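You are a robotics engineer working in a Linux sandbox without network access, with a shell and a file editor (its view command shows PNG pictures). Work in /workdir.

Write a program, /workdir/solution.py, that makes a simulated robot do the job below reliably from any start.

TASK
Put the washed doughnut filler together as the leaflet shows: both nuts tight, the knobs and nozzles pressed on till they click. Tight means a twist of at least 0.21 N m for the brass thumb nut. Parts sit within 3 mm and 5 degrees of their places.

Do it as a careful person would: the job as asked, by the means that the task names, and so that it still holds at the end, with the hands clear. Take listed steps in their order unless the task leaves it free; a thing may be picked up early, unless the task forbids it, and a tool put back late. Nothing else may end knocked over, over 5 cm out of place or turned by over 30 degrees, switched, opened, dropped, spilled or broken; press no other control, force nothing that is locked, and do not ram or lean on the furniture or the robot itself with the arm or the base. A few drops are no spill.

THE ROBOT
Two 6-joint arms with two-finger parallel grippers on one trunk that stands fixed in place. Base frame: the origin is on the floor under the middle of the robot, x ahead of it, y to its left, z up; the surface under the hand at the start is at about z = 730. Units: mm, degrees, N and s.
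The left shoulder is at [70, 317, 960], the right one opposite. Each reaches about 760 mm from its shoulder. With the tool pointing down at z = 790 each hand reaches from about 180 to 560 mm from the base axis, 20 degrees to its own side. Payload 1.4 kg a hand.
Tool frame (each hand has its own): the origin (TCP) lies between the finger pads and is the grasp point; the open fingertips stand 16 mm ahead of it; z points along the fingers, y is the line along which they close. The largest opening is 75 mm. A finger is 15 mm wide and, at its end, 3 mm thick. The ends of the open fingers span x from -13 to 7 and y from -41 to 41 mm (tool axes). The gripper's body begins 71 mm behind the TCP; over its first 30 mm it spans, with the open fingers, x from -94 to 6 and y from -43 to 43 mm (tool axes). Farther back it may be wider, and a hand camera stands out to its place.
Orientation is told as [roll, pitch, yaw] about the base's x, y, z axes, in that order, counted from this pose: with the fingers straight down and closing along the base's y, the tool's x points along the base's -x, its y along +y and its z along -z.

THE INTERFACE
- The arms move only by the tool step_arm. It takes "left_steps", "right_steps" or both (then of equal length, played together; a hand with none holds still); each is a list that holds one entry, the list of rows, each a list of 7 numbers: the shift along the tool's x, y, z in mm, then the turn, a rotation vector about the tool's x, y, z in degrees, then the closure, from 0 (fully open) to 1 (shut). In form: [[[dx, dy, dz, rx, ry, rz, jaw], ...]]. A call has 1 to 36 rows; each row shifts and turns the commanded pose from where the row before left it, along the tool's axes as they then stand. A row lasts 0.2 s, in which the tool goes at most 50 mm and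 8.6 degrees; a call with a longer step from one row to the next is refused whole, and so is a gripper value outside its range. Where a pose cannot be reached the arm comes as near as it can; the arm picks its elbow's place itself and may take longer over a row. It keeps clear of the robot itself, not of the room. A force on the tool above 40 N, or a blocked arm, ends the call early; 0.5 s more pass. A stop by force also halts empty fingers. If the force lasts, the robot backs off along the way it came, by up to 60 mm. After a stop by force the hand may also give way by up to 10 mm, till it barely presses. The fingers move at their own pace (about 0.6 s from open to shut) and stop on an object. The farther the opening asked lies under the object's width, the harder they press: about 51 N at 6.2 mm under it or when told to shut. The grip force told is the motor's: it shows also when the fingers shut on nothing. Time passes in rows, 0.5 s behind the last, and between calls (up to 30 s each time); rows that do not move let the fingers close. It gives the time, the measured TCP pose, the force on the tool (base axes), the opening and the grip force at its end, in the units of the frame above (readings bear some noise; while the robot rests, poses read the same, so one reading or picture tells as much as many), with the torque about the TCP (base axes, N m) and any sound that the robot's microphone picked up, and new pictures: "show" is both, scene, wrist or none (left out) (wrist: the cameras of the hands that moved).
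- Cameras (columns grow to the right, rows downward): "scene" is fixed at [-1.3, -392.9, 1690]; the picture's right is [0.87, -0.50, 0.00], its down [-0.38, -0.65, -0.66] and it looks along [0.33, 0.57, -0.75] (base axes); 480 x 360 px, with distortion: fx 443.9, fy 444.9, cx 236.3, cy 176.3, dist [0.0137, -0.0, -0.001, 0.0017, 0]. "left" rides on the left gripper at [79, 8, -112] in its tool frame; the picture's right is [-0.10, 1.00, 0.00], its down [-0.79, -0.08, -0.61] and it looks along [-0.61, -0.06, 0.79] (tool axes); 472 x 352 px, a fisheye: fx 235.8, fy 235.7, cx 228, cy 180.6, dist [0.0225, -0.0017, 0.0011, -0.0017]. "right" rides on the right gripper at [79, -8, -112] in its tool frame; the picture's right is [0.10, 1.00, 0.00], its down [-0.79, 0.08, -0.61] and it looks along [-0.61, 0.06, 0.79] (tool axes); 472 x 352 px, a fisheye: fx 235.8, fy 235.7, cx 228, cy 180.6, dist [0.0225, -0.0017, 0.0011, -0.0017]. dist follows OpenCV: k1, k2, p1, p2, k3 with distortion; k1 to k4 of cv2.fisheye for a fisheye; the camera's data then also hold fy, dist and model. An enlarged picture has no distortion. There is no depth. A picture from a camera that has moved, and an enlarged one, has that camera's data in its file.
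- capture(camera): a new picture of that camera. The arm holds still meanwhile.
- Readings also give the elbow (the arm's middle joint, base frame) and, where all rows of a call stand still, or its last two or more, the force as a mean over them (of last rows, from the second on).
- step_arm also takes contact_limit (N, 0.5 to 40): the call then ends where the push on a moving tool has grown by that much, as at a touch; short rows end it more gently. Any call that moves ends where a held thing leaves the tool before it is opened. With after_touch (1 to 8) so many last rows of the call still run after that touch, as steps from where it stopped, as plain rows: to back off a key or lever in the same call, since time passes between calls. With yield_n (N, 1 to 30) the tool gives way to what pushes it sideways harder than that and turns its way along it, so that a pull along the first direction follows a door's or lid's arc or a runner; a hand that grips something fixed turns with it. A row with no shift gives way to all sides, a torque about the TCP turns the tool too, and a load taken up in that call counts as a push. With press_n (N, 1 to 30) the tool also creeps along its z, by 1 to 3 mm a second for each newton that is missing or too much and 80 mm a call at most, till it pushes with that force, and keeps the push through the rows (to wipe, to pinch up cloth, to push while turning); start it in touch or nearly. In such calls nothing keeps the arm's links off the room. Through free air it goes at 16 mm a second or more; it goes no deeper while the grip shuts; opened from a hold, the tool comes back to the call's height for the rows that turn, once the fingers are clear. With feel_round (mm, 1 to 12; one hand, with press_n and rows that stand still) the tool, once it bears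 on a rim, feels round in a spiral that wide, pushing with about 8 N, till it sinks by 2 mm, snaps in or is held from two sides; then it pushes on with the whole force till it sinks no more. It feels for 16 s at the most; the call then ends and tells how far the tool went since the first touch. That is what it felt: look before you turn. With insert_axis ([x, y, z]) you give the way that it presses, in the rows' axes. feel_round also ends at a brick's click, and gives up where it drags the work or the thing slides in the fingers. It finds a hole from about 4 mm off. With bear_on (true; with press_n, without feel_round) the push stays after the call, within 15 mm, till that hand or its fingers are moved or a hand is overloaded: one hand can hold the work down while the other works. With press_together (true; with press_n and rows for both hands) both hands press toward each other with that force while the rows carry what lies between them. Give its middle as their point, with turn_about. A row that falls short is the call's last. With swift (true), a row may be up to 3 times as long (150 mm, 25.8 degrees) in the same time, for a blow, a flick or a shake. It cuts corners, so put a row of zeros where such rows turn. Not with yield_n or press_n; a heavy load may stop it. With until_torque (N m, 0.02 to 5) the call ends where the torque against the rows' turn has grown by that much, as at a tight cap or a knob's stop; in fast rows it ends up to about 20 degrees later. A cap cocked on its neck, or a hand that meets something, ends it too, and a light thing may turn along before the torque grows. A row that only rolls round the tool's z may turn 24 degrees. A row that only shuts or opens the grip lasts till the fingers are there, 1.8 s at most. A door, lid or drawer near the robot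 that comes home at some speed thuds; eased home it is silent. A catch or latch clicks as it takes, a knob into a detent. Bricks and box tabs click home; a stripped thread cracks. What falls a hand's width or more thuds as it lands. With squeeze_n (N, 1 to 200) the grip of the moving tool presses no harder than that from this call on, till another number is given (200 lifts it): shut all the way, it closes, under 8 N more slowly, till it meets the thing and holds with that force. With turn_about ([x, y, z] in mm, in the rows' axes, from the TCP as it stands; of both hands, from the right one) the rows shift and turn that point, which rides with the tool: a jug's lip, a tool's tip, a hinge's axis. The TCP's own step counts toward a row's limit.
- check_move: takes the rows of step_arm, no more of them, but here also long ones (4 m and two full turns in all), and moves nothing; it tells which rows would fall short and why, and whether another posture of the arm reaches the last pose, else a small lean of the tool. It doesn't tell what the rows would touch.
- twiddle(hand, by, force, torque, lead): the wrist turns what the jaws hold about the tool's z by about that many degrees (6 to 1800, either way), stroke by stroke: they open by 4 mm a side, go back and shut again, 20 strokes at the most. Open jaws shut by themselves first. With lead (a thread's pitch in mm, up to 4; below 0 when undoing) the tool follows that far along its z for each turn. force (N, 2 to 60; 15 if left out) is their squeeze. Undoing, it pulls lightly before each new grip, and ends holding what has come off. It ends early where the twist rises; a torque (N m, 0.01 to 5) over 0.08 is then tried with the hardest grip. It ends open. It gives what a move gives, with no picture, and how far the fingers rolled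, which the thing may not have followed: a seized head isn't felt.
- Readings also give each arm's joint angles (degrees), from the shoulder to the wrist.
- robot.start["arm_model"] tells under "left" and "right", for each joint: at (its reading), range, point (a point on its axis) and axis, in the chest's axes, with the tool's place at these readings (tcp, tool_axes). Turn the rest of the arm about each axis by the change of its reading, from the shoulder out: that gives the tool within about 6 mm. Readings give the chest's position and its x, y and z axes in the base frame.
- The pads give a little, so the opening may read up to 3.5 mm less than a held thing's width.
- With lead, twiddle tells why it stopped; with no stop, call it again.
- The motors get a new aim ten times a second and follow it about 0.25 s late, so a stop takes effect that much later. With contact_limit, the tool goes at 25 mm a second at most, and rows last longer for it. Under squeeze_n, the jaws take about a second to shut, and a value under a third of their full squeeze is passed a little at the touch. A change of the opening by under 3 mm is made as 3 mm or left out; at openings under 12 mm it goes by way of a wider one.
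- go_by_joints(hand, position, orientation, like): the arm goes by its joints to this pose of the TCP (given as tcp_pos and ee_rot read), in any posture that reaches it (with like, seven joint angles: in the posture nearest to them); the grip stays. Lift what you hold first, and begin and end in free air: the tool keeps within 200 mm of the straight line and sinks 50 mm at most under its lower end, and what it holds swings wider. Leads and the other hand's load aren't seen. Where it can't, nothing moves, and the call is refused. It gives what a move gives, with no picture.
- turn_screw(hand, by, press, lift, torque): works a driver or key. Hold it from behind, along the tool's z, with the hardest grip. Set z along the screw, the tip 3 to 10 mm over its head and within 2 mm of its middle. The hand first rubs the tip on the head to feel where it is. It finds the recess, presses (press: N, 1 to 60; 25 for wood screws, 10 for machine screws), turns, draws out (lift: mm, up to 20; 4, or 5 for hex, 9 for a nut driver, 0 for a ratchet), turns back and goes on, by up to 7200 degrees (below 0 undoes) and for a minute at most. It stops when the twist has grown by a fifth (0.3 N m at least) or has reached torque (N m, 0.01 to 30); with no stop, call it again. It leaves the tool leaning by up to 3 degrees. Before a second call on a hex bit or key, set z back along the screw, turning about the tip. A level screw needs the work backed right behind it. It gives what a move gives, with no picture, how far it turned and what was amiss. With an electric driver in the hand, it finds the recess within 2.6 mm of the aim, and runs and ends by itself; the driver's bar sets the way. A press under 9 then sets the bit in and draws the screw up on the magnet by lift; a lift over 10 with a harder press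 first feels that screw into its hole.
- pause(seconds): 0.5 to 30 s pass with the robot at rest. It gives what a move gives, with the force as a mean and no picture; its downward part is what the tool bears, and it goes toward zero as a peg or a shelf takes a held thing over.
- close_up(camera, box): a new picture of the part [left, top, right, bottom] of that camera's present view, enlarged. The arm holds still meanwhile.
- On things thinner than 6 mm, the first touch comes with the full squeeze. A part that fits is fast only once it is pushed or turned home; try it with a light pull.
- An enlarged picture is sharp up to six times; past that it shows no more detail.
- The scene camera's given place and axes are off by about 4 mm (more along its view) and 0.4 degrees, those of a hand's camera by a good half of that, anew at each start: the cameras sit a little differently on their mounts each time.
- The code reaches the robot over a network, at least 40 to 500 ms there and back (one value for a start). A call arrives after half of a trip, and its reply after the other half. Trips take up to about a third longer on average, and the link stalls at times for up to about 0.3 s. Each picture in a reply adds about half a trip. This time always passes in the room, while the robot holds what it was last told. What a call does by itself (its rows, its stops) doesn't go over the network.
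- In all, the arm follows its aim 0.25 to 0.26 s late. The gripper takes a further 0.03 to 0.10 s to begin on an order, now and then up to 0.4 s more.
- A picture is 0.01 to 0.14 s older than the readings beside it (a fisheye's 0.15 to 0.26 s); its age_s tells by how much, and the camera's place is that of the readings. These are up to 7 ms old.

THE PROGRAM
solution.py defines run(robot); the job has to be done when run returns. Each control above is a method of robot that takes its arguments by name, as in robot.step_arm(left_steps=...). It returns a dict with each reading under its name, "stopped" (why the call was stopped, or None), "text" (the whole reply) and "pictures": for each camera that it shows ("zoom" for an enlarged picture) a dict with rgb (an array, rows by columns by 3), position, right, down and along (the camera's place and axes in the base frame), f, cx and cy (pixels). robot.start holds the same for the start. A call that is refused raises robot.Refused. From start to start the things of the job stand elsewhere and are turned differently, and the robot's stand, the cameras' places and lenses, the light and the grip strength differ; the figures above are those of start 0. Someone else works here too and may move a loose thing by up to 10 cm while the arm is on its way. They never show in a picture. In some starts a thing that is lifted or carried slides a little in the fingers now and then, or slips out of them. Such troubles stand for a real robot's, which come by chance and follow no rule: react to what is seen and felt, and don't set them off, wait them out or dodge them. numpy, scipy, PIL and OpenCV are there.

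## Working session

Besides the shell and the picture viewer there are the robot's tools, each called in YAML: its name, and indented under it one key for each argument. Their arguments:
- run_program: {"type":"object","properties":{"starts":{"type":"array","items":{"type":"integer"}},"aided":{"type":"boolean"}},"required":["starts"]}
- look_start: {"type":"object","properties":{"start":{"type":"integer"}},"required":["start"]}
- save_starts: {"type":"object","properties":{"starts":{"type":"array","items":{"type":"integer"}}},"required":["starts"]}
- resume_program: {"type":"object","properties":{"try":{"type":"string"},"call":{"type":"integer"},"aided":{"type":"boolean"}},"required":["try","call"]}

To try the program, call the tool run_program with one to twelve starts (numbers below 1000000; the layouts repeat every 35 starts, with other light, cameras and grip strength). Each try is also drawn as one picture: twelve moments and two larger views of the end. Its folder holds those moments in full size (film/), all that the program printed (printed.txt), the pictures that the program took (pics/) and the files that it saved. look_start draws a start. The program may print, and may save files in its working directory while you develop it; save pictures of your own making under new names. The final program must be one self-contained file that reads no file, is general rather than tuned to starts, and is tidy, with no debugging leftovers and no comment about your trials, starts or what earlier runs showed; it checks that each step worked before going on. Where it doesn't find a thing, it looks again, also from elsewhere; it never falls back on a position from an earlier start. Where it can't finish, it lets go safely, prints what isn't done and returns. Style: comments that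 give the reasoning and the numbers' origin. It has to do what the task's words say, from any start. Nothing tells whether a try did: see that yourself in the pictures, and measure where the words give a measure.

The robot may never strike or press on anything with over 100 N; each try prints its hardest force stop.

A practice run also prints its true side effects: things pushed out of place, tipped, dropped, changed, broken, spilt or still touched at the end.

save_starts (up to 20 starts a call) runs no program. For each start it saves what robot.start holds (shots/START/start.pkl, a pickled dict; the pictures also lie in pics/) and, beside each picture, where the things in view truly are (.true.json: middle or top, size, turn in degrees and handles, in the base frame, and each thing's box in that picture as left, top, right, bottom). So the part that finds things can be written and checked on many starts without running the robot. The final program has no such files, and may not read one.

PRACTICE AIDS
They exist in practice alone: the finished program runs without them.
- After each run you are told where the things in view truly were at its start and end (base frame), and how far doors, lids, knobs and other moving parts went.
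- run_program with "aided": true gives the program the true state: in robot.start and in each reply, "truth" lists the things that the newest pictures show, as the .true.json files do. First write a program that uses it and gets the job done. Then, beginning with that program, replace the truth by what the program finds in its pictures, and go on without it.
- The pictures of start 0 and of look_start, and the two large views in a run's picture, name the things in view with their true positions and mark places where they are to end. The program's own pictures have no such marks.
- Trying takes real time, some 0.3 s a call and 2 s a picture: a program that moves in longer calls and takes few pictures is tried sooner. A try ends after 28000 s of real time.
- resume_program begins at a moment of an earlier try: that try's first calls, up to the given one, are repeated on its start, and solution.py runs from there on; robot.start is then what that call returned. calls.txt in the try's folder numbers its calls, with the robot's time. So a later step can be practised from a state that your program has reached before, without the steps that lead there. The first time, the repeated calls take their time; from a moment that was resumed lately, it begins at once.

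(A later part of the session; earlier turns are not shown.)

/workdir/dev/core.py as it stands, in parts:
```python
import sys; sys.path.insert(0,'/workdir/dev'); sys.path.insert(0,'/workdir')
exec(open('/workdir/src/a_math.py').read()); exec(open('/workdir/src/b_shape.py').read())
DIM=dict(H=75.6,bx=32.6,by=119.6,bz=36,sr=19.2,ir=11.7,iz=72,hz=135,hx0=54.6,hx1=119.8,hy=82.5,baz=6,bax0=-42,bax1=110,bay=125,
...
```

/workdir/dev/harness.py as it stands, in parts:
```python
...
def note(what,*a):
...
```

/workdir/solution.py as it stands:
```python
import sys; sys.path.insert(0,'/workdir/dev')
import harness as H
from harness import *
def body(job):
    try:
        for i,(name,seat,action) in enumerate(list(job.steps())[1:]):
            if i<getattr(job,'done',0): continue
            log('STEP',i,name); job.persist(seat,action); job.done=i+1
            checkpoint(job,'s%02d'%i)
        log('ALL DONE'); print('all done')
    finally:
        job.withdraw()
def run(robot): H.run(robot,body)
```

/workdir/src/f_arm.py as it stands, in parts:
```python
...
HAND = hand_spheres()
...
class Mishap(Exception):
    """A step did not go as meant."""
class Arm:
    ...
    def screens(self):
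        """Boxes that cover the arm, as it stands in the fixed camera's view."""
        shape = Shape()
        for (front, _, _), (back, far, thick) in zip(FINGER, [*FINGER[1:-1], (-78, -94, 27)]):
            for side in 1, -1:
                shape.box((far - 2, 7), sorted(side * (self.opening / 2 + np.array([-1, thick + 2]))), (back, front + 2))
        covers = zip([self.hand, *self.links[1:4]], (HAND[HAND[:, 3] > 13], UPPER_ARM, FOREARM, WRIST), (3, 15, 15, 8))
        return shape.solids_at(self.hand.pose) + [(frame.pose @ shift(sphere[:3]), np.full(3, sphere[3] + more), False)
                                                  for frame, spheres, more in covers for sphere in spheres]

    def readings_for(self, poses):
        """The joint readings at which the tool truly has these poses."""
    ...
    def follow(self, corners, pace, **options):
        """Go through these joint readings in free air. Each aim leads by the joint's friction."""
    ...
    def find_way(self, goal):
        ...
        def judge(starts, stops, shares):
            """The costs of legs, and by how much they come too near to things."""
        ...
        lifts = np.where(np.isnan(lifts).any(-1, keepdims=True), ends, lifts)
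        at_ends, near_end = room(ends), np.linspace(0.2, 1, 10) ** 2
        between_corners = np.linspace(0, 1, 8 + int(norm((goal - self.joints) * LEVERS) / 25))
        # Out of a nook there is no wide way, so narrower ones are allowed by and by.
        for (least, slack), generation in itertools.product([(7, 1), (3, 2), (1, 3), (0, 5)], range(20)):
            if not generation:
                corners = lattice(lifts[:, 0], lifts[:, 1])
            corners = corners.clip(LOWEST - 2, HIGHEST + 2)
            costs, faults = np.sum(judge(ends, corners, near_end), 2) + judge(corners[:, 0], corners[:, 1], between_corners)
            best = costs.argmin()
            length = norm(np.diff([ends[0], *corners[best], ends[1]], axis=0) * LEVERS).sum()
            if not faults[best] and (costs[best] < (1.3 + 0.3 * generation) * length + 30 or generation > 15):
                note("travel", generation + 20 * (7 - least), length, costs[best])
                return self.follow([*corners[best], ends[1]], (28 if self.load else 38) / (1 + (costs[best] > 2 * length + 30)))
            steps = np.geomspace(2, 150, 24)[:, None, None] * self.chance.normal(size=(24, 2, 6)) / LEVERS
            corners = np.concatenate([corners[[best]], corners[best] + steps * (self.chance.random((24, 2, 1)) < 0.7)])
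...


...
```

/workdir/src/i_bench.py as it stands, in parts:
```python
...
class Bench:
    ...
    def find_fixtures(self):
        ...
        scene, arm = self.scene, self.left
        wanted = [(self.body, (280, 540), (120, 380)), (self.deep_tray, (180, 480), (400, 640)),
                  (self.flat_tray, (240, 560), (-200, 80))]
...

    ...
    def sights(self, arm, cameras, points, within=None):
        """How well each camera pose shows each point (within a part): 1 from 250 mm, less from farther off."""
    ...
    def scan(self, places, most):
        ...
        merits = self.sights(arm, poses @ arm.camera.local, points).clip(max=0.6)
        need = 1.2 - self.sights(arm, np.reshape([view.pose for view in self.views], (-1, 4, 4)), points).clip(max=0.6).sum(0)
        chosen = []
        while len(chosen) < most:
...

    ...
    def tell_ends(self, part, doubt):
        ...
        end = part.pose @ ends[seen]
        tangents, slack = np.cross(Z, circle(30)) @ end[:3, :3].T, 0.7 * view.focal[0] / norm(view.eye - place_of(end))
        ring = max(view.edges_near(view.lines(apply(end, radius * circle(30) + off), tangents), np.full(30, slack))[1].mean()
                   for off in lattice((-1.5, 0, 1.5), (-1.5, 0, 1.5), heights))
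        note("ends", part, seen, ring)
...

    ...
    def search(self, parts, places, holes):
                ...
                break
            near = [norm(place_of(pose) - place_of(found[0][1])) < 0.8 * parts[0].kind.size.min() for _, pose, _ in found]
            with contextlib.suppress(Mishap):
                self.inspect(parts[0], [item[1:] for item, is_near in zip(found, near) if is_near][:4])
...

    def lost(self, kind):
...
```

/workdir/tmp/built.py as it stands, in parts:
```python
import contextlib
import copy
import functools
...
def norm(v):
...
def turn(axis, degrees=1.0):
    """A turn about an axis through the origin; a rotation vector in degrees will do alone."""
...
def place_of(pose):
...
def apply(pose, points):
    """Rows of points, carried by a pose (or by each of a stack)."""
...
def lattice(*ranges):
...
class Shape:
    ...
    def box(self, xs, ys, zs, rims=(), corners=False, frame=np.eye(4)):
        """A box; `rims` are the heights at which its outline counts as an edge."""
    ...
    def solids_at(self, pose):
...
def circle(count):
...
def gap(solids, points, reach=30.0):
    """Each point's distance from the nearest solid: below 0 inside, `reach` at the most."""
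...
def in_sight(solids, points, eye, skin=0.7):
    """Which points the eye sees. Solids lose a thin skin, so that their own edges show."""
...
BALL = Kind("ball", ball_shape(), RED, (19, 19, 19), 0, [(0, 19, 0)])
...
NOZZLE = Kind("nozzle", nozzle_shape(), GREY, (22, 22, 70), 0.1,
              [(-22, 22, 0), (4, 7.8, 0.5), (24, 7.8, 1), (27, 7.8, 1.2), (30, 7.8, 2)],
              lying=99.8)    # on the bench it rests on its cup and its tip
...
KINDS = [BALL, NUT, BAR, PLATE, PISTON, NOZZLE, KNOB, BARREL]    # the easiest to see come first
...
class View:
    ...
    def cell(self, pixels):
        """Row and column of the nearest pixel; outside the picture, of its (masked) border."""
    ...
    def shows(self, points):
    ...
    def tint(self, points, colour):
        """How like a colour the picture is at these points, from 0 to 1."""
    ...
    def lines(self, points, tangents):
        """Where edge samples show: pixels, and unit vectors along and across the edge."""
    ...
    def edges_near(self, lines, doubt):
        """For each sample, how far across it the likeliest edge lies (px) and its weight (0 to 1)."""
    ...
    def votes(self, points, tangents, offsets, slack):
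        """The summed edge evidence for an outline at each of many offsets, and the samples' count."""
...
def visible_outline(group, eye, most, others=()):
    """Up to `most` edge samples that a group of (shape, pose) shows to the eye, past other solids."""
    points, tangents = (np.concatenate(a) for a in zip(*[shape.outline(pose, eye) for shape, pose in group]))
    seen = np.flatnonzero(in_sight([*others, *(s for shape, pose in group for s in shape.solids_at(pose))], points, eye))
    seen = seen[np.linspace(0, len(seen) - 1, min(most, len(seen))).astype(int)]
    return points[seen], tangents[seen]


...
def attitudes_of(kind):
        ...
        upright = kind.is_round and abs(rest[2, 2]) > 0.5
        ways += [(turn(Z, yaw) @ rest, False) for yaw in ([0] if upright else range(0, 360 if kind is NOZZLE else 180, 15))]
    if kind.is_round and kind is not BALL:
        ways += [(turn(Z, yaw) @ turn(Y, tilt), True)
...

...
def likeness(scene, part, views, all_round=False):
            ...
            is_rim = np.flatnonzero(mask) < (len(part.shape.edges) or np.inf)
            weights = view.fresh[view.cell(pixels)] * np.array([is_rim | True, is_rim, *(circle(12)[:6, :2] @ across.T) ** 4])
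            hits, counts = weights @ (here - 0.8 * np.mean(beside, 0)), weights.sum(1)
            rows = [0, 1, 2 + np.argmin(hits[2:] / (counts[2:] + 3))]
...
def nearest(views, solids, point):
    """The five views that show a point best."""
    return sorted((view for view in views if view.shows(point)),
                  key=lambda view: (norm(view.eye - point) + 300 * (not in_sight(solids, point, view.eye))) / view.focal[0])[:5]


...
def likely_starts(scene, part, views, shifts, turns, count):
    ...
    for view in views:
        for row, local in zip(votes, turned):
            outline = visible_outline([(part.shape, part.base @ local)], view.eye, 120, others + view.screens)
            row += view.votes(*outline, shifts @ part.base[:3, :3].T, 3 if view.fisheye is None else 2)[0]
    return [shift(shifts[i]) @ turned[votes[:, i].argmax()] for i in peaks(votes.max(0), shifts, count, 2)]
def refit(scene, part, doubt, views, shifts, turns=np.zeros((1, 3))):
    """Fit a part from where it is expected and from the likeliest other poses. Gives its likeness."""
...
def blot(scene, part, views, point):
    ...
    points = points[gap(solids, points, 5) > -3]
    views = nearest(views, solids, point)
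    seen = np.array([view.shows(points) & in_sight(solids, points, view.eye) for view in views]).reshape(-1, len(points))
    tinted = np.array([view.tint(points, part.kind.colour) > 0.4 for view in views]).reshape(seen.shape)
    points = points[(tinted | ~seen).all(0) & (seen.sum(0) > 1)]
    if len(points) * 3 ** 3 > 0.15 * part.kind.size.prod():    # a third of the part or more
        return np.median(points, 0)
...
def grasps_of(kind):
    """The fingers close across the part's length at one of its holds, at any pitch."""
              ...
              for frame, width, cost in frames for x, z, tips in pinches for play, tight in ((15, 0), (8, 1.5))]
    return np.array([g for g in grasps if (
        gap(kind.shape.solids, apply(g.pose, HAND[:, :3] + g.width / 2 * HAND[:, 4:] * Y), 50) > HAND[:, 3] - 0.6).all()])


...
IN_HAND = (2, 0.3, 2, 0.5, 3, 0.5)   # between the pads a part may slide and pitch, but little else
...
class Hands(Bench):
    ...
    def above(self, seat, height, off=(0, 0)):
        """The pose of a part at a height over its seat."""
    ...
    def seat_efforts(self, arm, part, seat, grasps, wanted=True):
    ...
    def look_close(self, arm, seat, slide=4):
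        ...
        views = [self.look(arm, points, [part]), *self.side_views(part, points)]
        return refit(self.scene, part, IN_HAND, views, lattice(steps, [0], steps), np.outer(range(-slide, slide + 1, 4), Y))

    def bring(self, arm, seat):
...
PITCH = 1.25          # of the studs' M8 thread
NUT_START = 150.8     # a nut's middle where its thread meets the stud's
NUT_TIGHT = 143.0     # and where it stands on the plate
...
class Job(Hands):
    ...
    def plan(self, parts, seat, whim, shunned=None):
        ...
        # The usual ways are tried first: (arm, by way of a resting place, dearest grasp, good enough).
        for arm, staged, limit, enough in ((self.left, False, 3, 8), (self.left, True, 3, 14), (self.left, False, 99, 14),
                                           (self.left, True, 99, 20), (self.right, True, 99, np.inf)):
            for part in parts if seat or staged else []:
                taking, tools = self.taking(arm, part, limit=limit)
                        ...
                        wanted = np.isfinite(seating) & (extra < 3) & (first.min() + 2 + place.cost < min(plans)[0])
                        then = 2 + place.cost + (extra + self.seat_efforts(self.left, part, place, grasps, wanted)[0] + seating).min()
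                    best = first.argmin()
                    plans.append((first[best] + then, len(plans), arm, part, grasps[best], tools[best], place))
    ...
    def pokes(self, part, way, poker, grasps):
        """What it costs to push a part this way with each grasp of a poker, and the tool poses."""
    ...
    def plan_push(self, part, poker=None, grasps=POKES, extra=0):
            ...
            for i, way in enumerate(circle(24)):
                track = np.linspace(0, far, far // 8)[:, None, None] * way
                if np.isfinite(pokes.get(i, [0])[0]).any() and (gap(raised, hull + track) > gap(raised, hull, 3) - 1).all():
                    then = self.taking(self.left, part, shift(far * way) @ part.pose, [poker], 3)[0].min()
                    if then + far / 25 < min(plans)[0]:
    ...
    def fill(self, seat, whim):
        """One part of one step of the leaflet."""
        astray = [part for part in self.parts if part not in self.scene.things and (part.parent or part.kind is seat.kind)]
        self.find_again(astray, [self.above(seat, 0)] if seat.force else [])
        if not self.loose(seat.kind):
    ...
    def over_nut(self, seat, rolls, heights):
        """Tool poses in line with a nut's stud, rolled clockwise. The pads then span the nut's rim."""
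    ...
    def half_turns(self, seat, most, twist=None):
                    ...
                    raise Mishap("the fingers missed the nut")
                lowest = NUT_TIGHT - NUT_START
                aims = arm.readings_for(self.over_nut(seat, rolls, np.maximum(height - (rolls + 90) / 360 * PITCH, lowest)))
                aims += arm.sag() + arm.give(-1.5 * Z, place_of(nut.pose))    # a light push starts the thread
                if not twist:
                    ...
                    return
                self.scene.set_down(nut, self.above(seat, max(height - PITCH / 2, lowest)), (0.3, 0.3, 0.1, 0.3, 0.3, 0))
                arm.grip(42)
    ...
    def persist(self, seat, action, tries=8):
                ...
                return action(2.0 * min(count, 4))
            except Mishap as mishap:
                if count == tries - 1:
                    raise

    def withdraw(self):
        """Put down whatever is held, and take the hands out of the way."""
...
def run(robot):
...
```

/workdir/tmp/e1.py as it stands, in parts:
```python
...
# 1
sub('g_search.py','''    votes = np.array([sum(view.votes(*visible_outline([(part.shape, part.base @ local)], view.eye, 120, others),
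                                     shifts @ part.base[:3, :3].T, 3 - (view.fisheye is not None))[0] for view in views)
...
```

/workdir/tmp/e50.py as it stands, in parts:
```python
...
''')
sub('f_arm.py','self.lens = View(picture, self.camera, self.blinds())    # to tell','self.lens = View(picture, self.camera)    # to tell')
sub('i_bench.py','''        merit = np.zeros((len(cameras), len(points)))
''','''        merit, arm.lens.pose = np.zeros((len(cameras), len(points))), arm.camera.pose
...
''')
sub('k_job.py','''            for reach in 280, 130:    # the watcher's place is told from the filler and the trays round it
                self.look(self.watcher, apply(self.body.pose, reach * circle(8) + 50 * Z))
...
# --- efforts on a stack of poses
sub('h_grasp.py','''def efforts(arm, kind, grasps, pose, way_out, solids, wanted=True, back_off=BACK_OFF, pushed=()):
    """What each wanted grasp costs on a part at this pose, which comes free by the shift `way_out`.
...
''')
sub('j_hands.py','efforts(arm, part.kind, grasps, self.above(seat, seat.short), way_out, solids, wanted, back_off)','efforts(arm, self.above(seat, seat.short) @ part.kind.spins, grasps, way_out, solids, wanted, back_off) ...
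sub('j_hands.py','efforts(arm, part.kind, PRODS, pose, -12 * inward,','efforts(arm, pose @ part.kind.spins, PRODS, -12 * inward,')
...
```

```bash
cd /workdir; python - <<'E'
import sys; sys.path.insert(0,'dev'); from ed import sub
sub('f_arm.py','''                shape.box((far - 2, 7), sorted(side * (self.opening / 2 + np.array([-1, thick + 2]))), (back, front + 2))
''','''                faces = side * (self.opening / 2 + np.array([-1, thick + 2]))
                shape.box((far - 2, 7), sorted(faces), (back, front + 2))
''')
sub('f_arm.py','''            costs, faults = np.sum(judge(ends, corners, near_end), 2) + judge(corners[:, 0], corners[:, 1], between_corners)
''','''            costs, faults = (np.sum(judge(ends, corners, near_end), 2)
                             + judge(corners[:, 0], corners[:, 1], between_corners))
''')
sub('f_arm.py','''                return self.follow([*corners[best], ends[1]], (28 if self.load else 38) / (1 + (costs[best] > 2 * length + 30)))
''','''                is_narrow = costs[best] > 2 * length + 30    # then it is taken at half the pace
                return self.follow([*corners[best], ends[1]], (28 if self.load else 38) / (1 + is_narrow))
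''')
sub('g_search.py','''    seen = np.flatnonzero(in_sight([*others, *(s for shape, pose in group for s in shape.solids_at(pose))], points, eye))
''','''    own = [solid for shape, pose in group for solid in shape.solids_at(pose)]
    seen = np.flatnonzero(in_sight([*others, *own], points, eye))
''')
sub('g_search.py','''        ways += [(turn(Z, yaw) @ rest, False) for yaw in ([0] if upright else range(0, 360 if kind is NOZZLE else 180, 15))]
''','''        yaws = [0] if upright else range(0, 360 if kind is NOZZLE else 180, 15)
        ways += [(turn(Z, yaw) @ rest, False) for yaw in yaws]
''')
sub('g_search.py','''            weights = view.fresh[view.cell(pixels)] * np.array([is_rim | True, is_rim, *(circle(12)[:6, :2] @ across.T) ** 4])
''','''            facing = (circle(12)[:6, :2] @ across.T) ** 4
            weights = view.fresh[view.cell(pixels)] * np.array([np.ones(len(pixels)), is_rim, *facing])
''')
sub('g_search.py','''    return sorted((view for view in views if view.shows(point)),
                  key=lambda view: (norm(view.eye - point) + 300 * (not in_sight(solids, point, view.eye))) / view.focal[0])[:5]
''','''    def coarseness(view):
        return (norm(view.eye - point) + 300 * (not in_sight(solids, point, view.eye))) / view.focal[0]
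    return sorted((view for view in views if view.shows(point)), key=coarseness)[:5]
''')
sub('g_search.py','''    views = nearest(views, solids, point)
    seen = np.array([view.shows(points) & in_sight(solids, points, view.eye) for view in views]).reshape(-1, len(points))
    tinted = np.array([view.tint(points, part.kind.colour) > 0.4 for view in views]).reshape(seen.shape)
    points = points[(tinted | ~seen).all(0) & (seen.sum(0) > 1)]
''','''    votes = np.zeros(len(points))
    for view in nearest(views, solids, point):
        seen = view.shows(points) & in_sight(solids, points, view.eye)
        votes[seen] += np.where(view.tint(points[seen], part.kind.colour) > 0.4, 1, -np.inf)
    points = points[votes > 1]
''')
sub('h_grasp.py','''    return np.array([g for g in grasps if (
        gap(kind.shape.solids, apply(g.pose, HAND[:, :3] + g.width / 2 * HAND[:, 4:] * Y), 50) > HAND[:, 3] - 0.6).all()])
''','''    hands = np.array([apply(grasp.pose, HAND[:, :3] + grasp.width / 2 * HAND[:, 4:] * Y) for grasp in grasps])
    return np.array(grasps)[(gap(kind.shape.solids, hands, 50) > HAND[:, 3] - 0.6).all(1)]
''')
sub('i_bench.py','''        need = 1.2 - self.sights(arm, np.reshape([view.pose for view in self.views], (-1, 4, 4)), points).clip(max=0.6).sum(0)
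''','''        # Each place is to be seen twice, from 320 mm or less.
        need = 1.2 - self.sights(arm, [view.pose for view in self.views], points).clip(max=0.6).sum(0)
''')
sub('i_bench.py','''        tangents, slack = np.cross(Z, circle(30)) @ end[:3, :3].T, 0.7 * view.focal[0] / norm(view.eye - place_of(end))
        ring = max(view.edges_near(view.lines(apply(end, radius * circle(30) + off), tangents), np.full(30, slack))[1].mean()
''','''        tangents = np.cross(Z, circle(30)) @ end[:3, :3].T
        slack = np.full(30, 0.7 * view.focal[0] / norm(view.eye - place_of(end)))
        ring = max(view.edges_near(view.lines(apply(end, radius * circle(30) + off), tangents), slack)[1].mean()
''')
sub('i_bench.py','''            near = [norm(place_of(pose) - place_of(found[0][1])) < 0.8 * parts[0].kind.size.min() for _, pose, _ in found]
''','''            spots = np.array([place_of(pose) for _, pose, _ in found])
            near = norm(spots - spots[0]) < 0.8 * parts[0].kind.size.min()
''')
sub('j_hands.py','''        return refit(self.scene, part, IN_HAND, views, lattice(steps, [0], steps), np.outer(range(-slide, slide + 1, 4), Y))
''','''        pitches = np.outer(range(-slide, slide + 1, 4), Y)
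        return refit(self.scene, part, IN_HAND, views, lattice(steps, [0], steps), pitches)
''')
sub('k_job.py','''        for arm, staged, limit, enough in ((self.left, False, 3, 8), (self.left, True, 3, 14), (self.left, False, 99, 14),
                                           (self.left, True, 99, 20), (self.right, True, 99, np.inf)):
''','''        ways = ((self.left, False, 3, 8), (self.left, True, 3, 14), (self.left, False, 99, 14),
                (self.left, True, 99, 20), (self.right, True, 99, np.inf))
        for arm, staged, limit, enough in ways:
''')
sub('k_job.py','''                        then = 2 + place.cost + (extra + self.seat_efforts(self.left, part, place, grasps, wanted)[0] + seating).min()
''','''                        retaking = extra + self.seat_efforts(self.left, part, place, grasps, wanted)[0]
                        then = 2 + place.cost + (retaking + seating).min()
''')
sub('k_job.py','''                track = np.linspace(0, far, far // 8)[:, None, None] * way
                if np.isfinite(pokes.get(i, [0])[0]).any() and (gap(raised, hull + track) > gap(raised, hull, 3) - 1).all():
''','''                track = hull + np.linspace(0, far, far // 8)[:, None, None] * way
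                if np.isfinite(pokes.get(i, [0])[0]).any() and (gap(raised, track) > gap(raised, hull, 3) - 1).all():
''')
sub('k_job.py','''        astray = [part for part in self.parts if part not in self.scene.things and (part.parent or part.kind is seat.kind)]
''','''        astray = [part for kind in KINDS for part in self.lost(kind) if part.parent or kind is seat.kind]
''')
sub('k_job.py','''                lowest = NUT_TIGHT - NUT_START
                aims = arm.readings_for(self.over_nut(seat, rolls, np.maximum(height - (rolls + 90) / 360 * PITCH, lowest)))
''','''                heights = np.maximum(height - (rolls + 90) / 360 * PITCH, NUT_TIGHT - NUT_START)
                aims = arm.readings_for(self.over_nut(seat, rolls, heights))
''')
sub('k_job.py','self.above(seat, max(height - PITCH / 2, lowest)), (0.3','self.above(seat, heights[-1]), (0.3')
sub('k_job.py','''            except Mishap as mishap:
                note("MISHAP", mishap)
                if count == tries - 1:
                    raise
''','''            except (Mishap, ValueError) as mishap:    # the latter comes of a fit or a pose that is degenerate
                note("MISHAP", mishap, traceback.format_exc() * isinstance(mishap, ValueError))
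                if count == tries - 1:
                    raise Mishap(mishap) from None
''')
sub('g_search.py','''        for row, local in zip(votes, turned):
            outline = visible_outline([(part.shape, part.base @ local)], view.eye, 120, others + view.screens)
            row += view''','''        for i, local in enumerate(turned):
            outline = visible_outline([(part.shape, part.base @ local)], view.eye, 120, others + view.screens)
            votes[i] += view''')
sub('i_bench.py','''        wanted = [(self.body, (280, 540)''','''        # The filler is bolted down before the left arm, with a tray on either side. Another kit lies farther right.
        wanted = [(self.body, (280, 540)''')
sub('a_math.py','''import contextlib
''','''"""Puts the doughnut filler together, in the order of its leaflet.

Three balls, three barrels, the clamp plate, two thumb nuts, three pistons, the bar, three knobs
and three nozzles. The arms' readings are off by more than the parts' play, so everything is told
from pictures: the outlines of known shapes are fitted to their edges, which also calibrates the
arm. Each part is looked at before it is taken, in the fingers, and in its place. A step that goes
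wrong is done again another way, after a search for whatever has gone astray.
"""
import contextlib
''')
E
python dev/build.py tmp/built.py; python - <<'E'
import sys; sys.path.insert(0,'dev')
import subprocess
for src in ('/workdir/tmp/src_050','/workdir/src'):
    print(subprocess.run(['python','-c',"import os,sys;os.environ['SRC']='%s';sys.path.insert(0,'dev');from harness import *;print([len(grasps_of(k)) for k in KINDS],BALL.spins.shape,[len(k.rests) for k in KINDS])"%src],capture_output=True,text=True))
E
python dev/dry.py '050_start2[01]*' > tmp/o1.txt 2>&1 & (python dev/dry.py '046_start25'; python dev/dry.py '049_start2[589]'; python dev/dry.py '046_start35';python dev/dry.py '046_start78'; python dev/bf.py s.png '050_34_0739' )> tmp/o2.txt 2>&1; wait; cat tmp/o1.txt tmp/o2.txt
```

```text
2394 lines; over 120: 0
CompletedProcess(args=['python', '-c', "import os,sys;os.environ['SRC']='/workdir/tmp/src_050';sys.path.insert(0,'dev');from harness import *;print([len(grasps_of(k)) for k in KINDS],BALL.spins.shape,[len(k.rests) for k in KINDS])"], returncode=0, stdout='[6, 1064, 216, 116, 312, 638, 144, 436] (360, 4, 4) [1, 3, 3, 3, 2, 2, 3, 3]\n', stderr='')
CompletedProcess(args=['python', '-c', "import os,sys;os.environ['SRC']='/workdir/src';sys.path.insert(0,'dev');from harness import *;print([len(grasps_of(k)) for k in KINDS],BALL.spins.shape,[len(k.rests) for k in KINDS])"], returncode=0, stdout='[6, 1064, 216, 116, 312, 638, 144, 436] (360, 4, 4) [1, 3, 3, 3, 2, 2, 3, 3]\n', stderr='')
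050_start205 x434  bal:1 1 [room 1piston]3>3 bar:0 0 1 pla:0 nut:1 [room ][room ][tip inf 180][pis 5 55][pis 5 55][pis 3 30]2 pis:3 3 3 bar:4 kno:0 0 0 noz:2 6>2 6>2 | gen 0.2 max 3 len 507 63s
050_start206 x475  bal:1 1 [room ][room ][tip inf 180][pis 12 130][pis 12 130][pis 11 105][pis 6 80][pis 4 55][pis 3 30]2 bar:1 1 1 pla:0 nut:4 9>2 pis:3 4 4 bar:13r>6 kno:0 0 0 noz:2 2 2 | gen 0.3 max 14 len 474 45s
050_start210 x372  bal:1 1 5 bar:0 0 1 pla:0 nut:0 1 pis:3 3 3 bar:4 kno:0 0 0 noz:5 8>5 8>4 | gen 0.4 max 4 len 538 41s
050_start212 x409  bal:1 !!none !!none bar:0 0 1 pla:0 nut:0 2 pis:3 3 3 bar:4 kno:0 0 0 noz:2 6>2 6>2 | gen 0.2 max 2 len 505 41s
050_start216 x425  bal:1 1 3 bar:0 0 1 pla:0 nut:0 [room ][room ][tip inf 180][pis 7 30][pis 7 30]4 pis:3 3 3 bar:7 kno:0 0 0 noz:2 2 2 | gen 0.3 max 3 len 503 40s
050_start217 x425  bal:1 1 2 bar:0 [room 1piston]3>11>3 [room ][room ][tip 7 30]3 pla:0 nut:1 [room ][room ][tip inf 180][pis 4 80][pis 4 80][pis 3 30]2 pis:3 3 3 bar:5 kno:0 0 0 noz:2 5 6>2 | gen 0.4 max 3 len 532 69s
046_start25 x388  bal:1 2 [room 3piston]3>[room 2piston]3>[room 1piston]3>8 bar:0 1 1 pla:0 nut:1 1 pis:3 3 3 bar:6 kno:0 0 0 noz:4 7>4 7>4 | gen 0.2 max 3 len 477 56s
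049_start25 x387  bal:1 2 [room 3piston]3>[room 2piston]3>[room 1piston]3>8 bar:0 1 1 pla:0 nut:1 1 pis:3 3 3 bar:6 kno:0 0 0 noz:3 7>4 7>4 | gen 0.1 max 3 len 476 54s
049_start28 x424  bal:1 4 !!none bar:0 0 [room ][room ][tip inf 180][pis 4 30][pis 3 30]2 pla:0 nut:0 5 pis:3 3 3 bar:5 kno:0 0 0 noz:2 3 3 | gen 0.3 max 2 len 524 35s
049_start29 x372  bal:1 3 4 bar:0 0 0 pla:0 nut:1 3 pis:3 3 3 bar:4 kno:0 0 0 noz:7 [room ]9>6 [room ]11>5 | gen 0.4 max 5 len 538 75s
046_start35 x371  bal:1 1 4 bar:0 0 1 pla:0 nut:1 2 pis:3 3 3 bar:4 kno:0 0 0 noz:5 8>5 8>4 | gen 0.4 max 5 len 555 42s
046_start78 x352  bal:1 1 6 bar:0 0 0 pla:0 nut:0 4 pis:3 3 3 bar:7 kno:0 0 0 noz:5 9>5 9>5 | gen 0.4 max 5 len 515 38s
050_34_0739 knob 0.24 (435.5,525.4,757.8|z 0.36,-0.93,0.09 15s [433.62 526.65 761.79] [-.00 -.05 -.05 -.04 .01 .01 .00 .00 .01 .01 .00 .00 .15 .17 .19 .18 .17 .15 .22 .24 .24 .24]
```

```bash
cd /workdir; rm -rf tmp/src_051; cp -r src tmp/src_051; python dev/build.py; grep -n "note\|# dev\|traceback" solution.py | head; python -c "import solution"; head -20 solution.py
```

```text
2394 lines; over 120: 0
"""Puts the doughnut filler together, in the order of its leaflet.

Three balls, three barrels, the clamp plate, two thumb nuts, three pistons, the bar, three knobs
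and three nozzles. The arms' readings are off by more than the parts' play, so everything is told
from pictures: the outlines of known shapes are fitted to their edges, which also calibrates the
arm. Each part is looked at before it is taken, in the fingers, and in its place. A step that goes
wrong is done again another way, after a search for whatever has gone astray.
"""
import contextlib
import copy
import functools
import itertools

import cv2
import numpy as np
from scipy.spatial.transform import Rotation

# ---------------------------------------------------------------------------------------------
# Poses are 4 x 4 matrices, in mm; every helper also takes stacks of them.
# ---------------------------------------------------------------------------------------------
```

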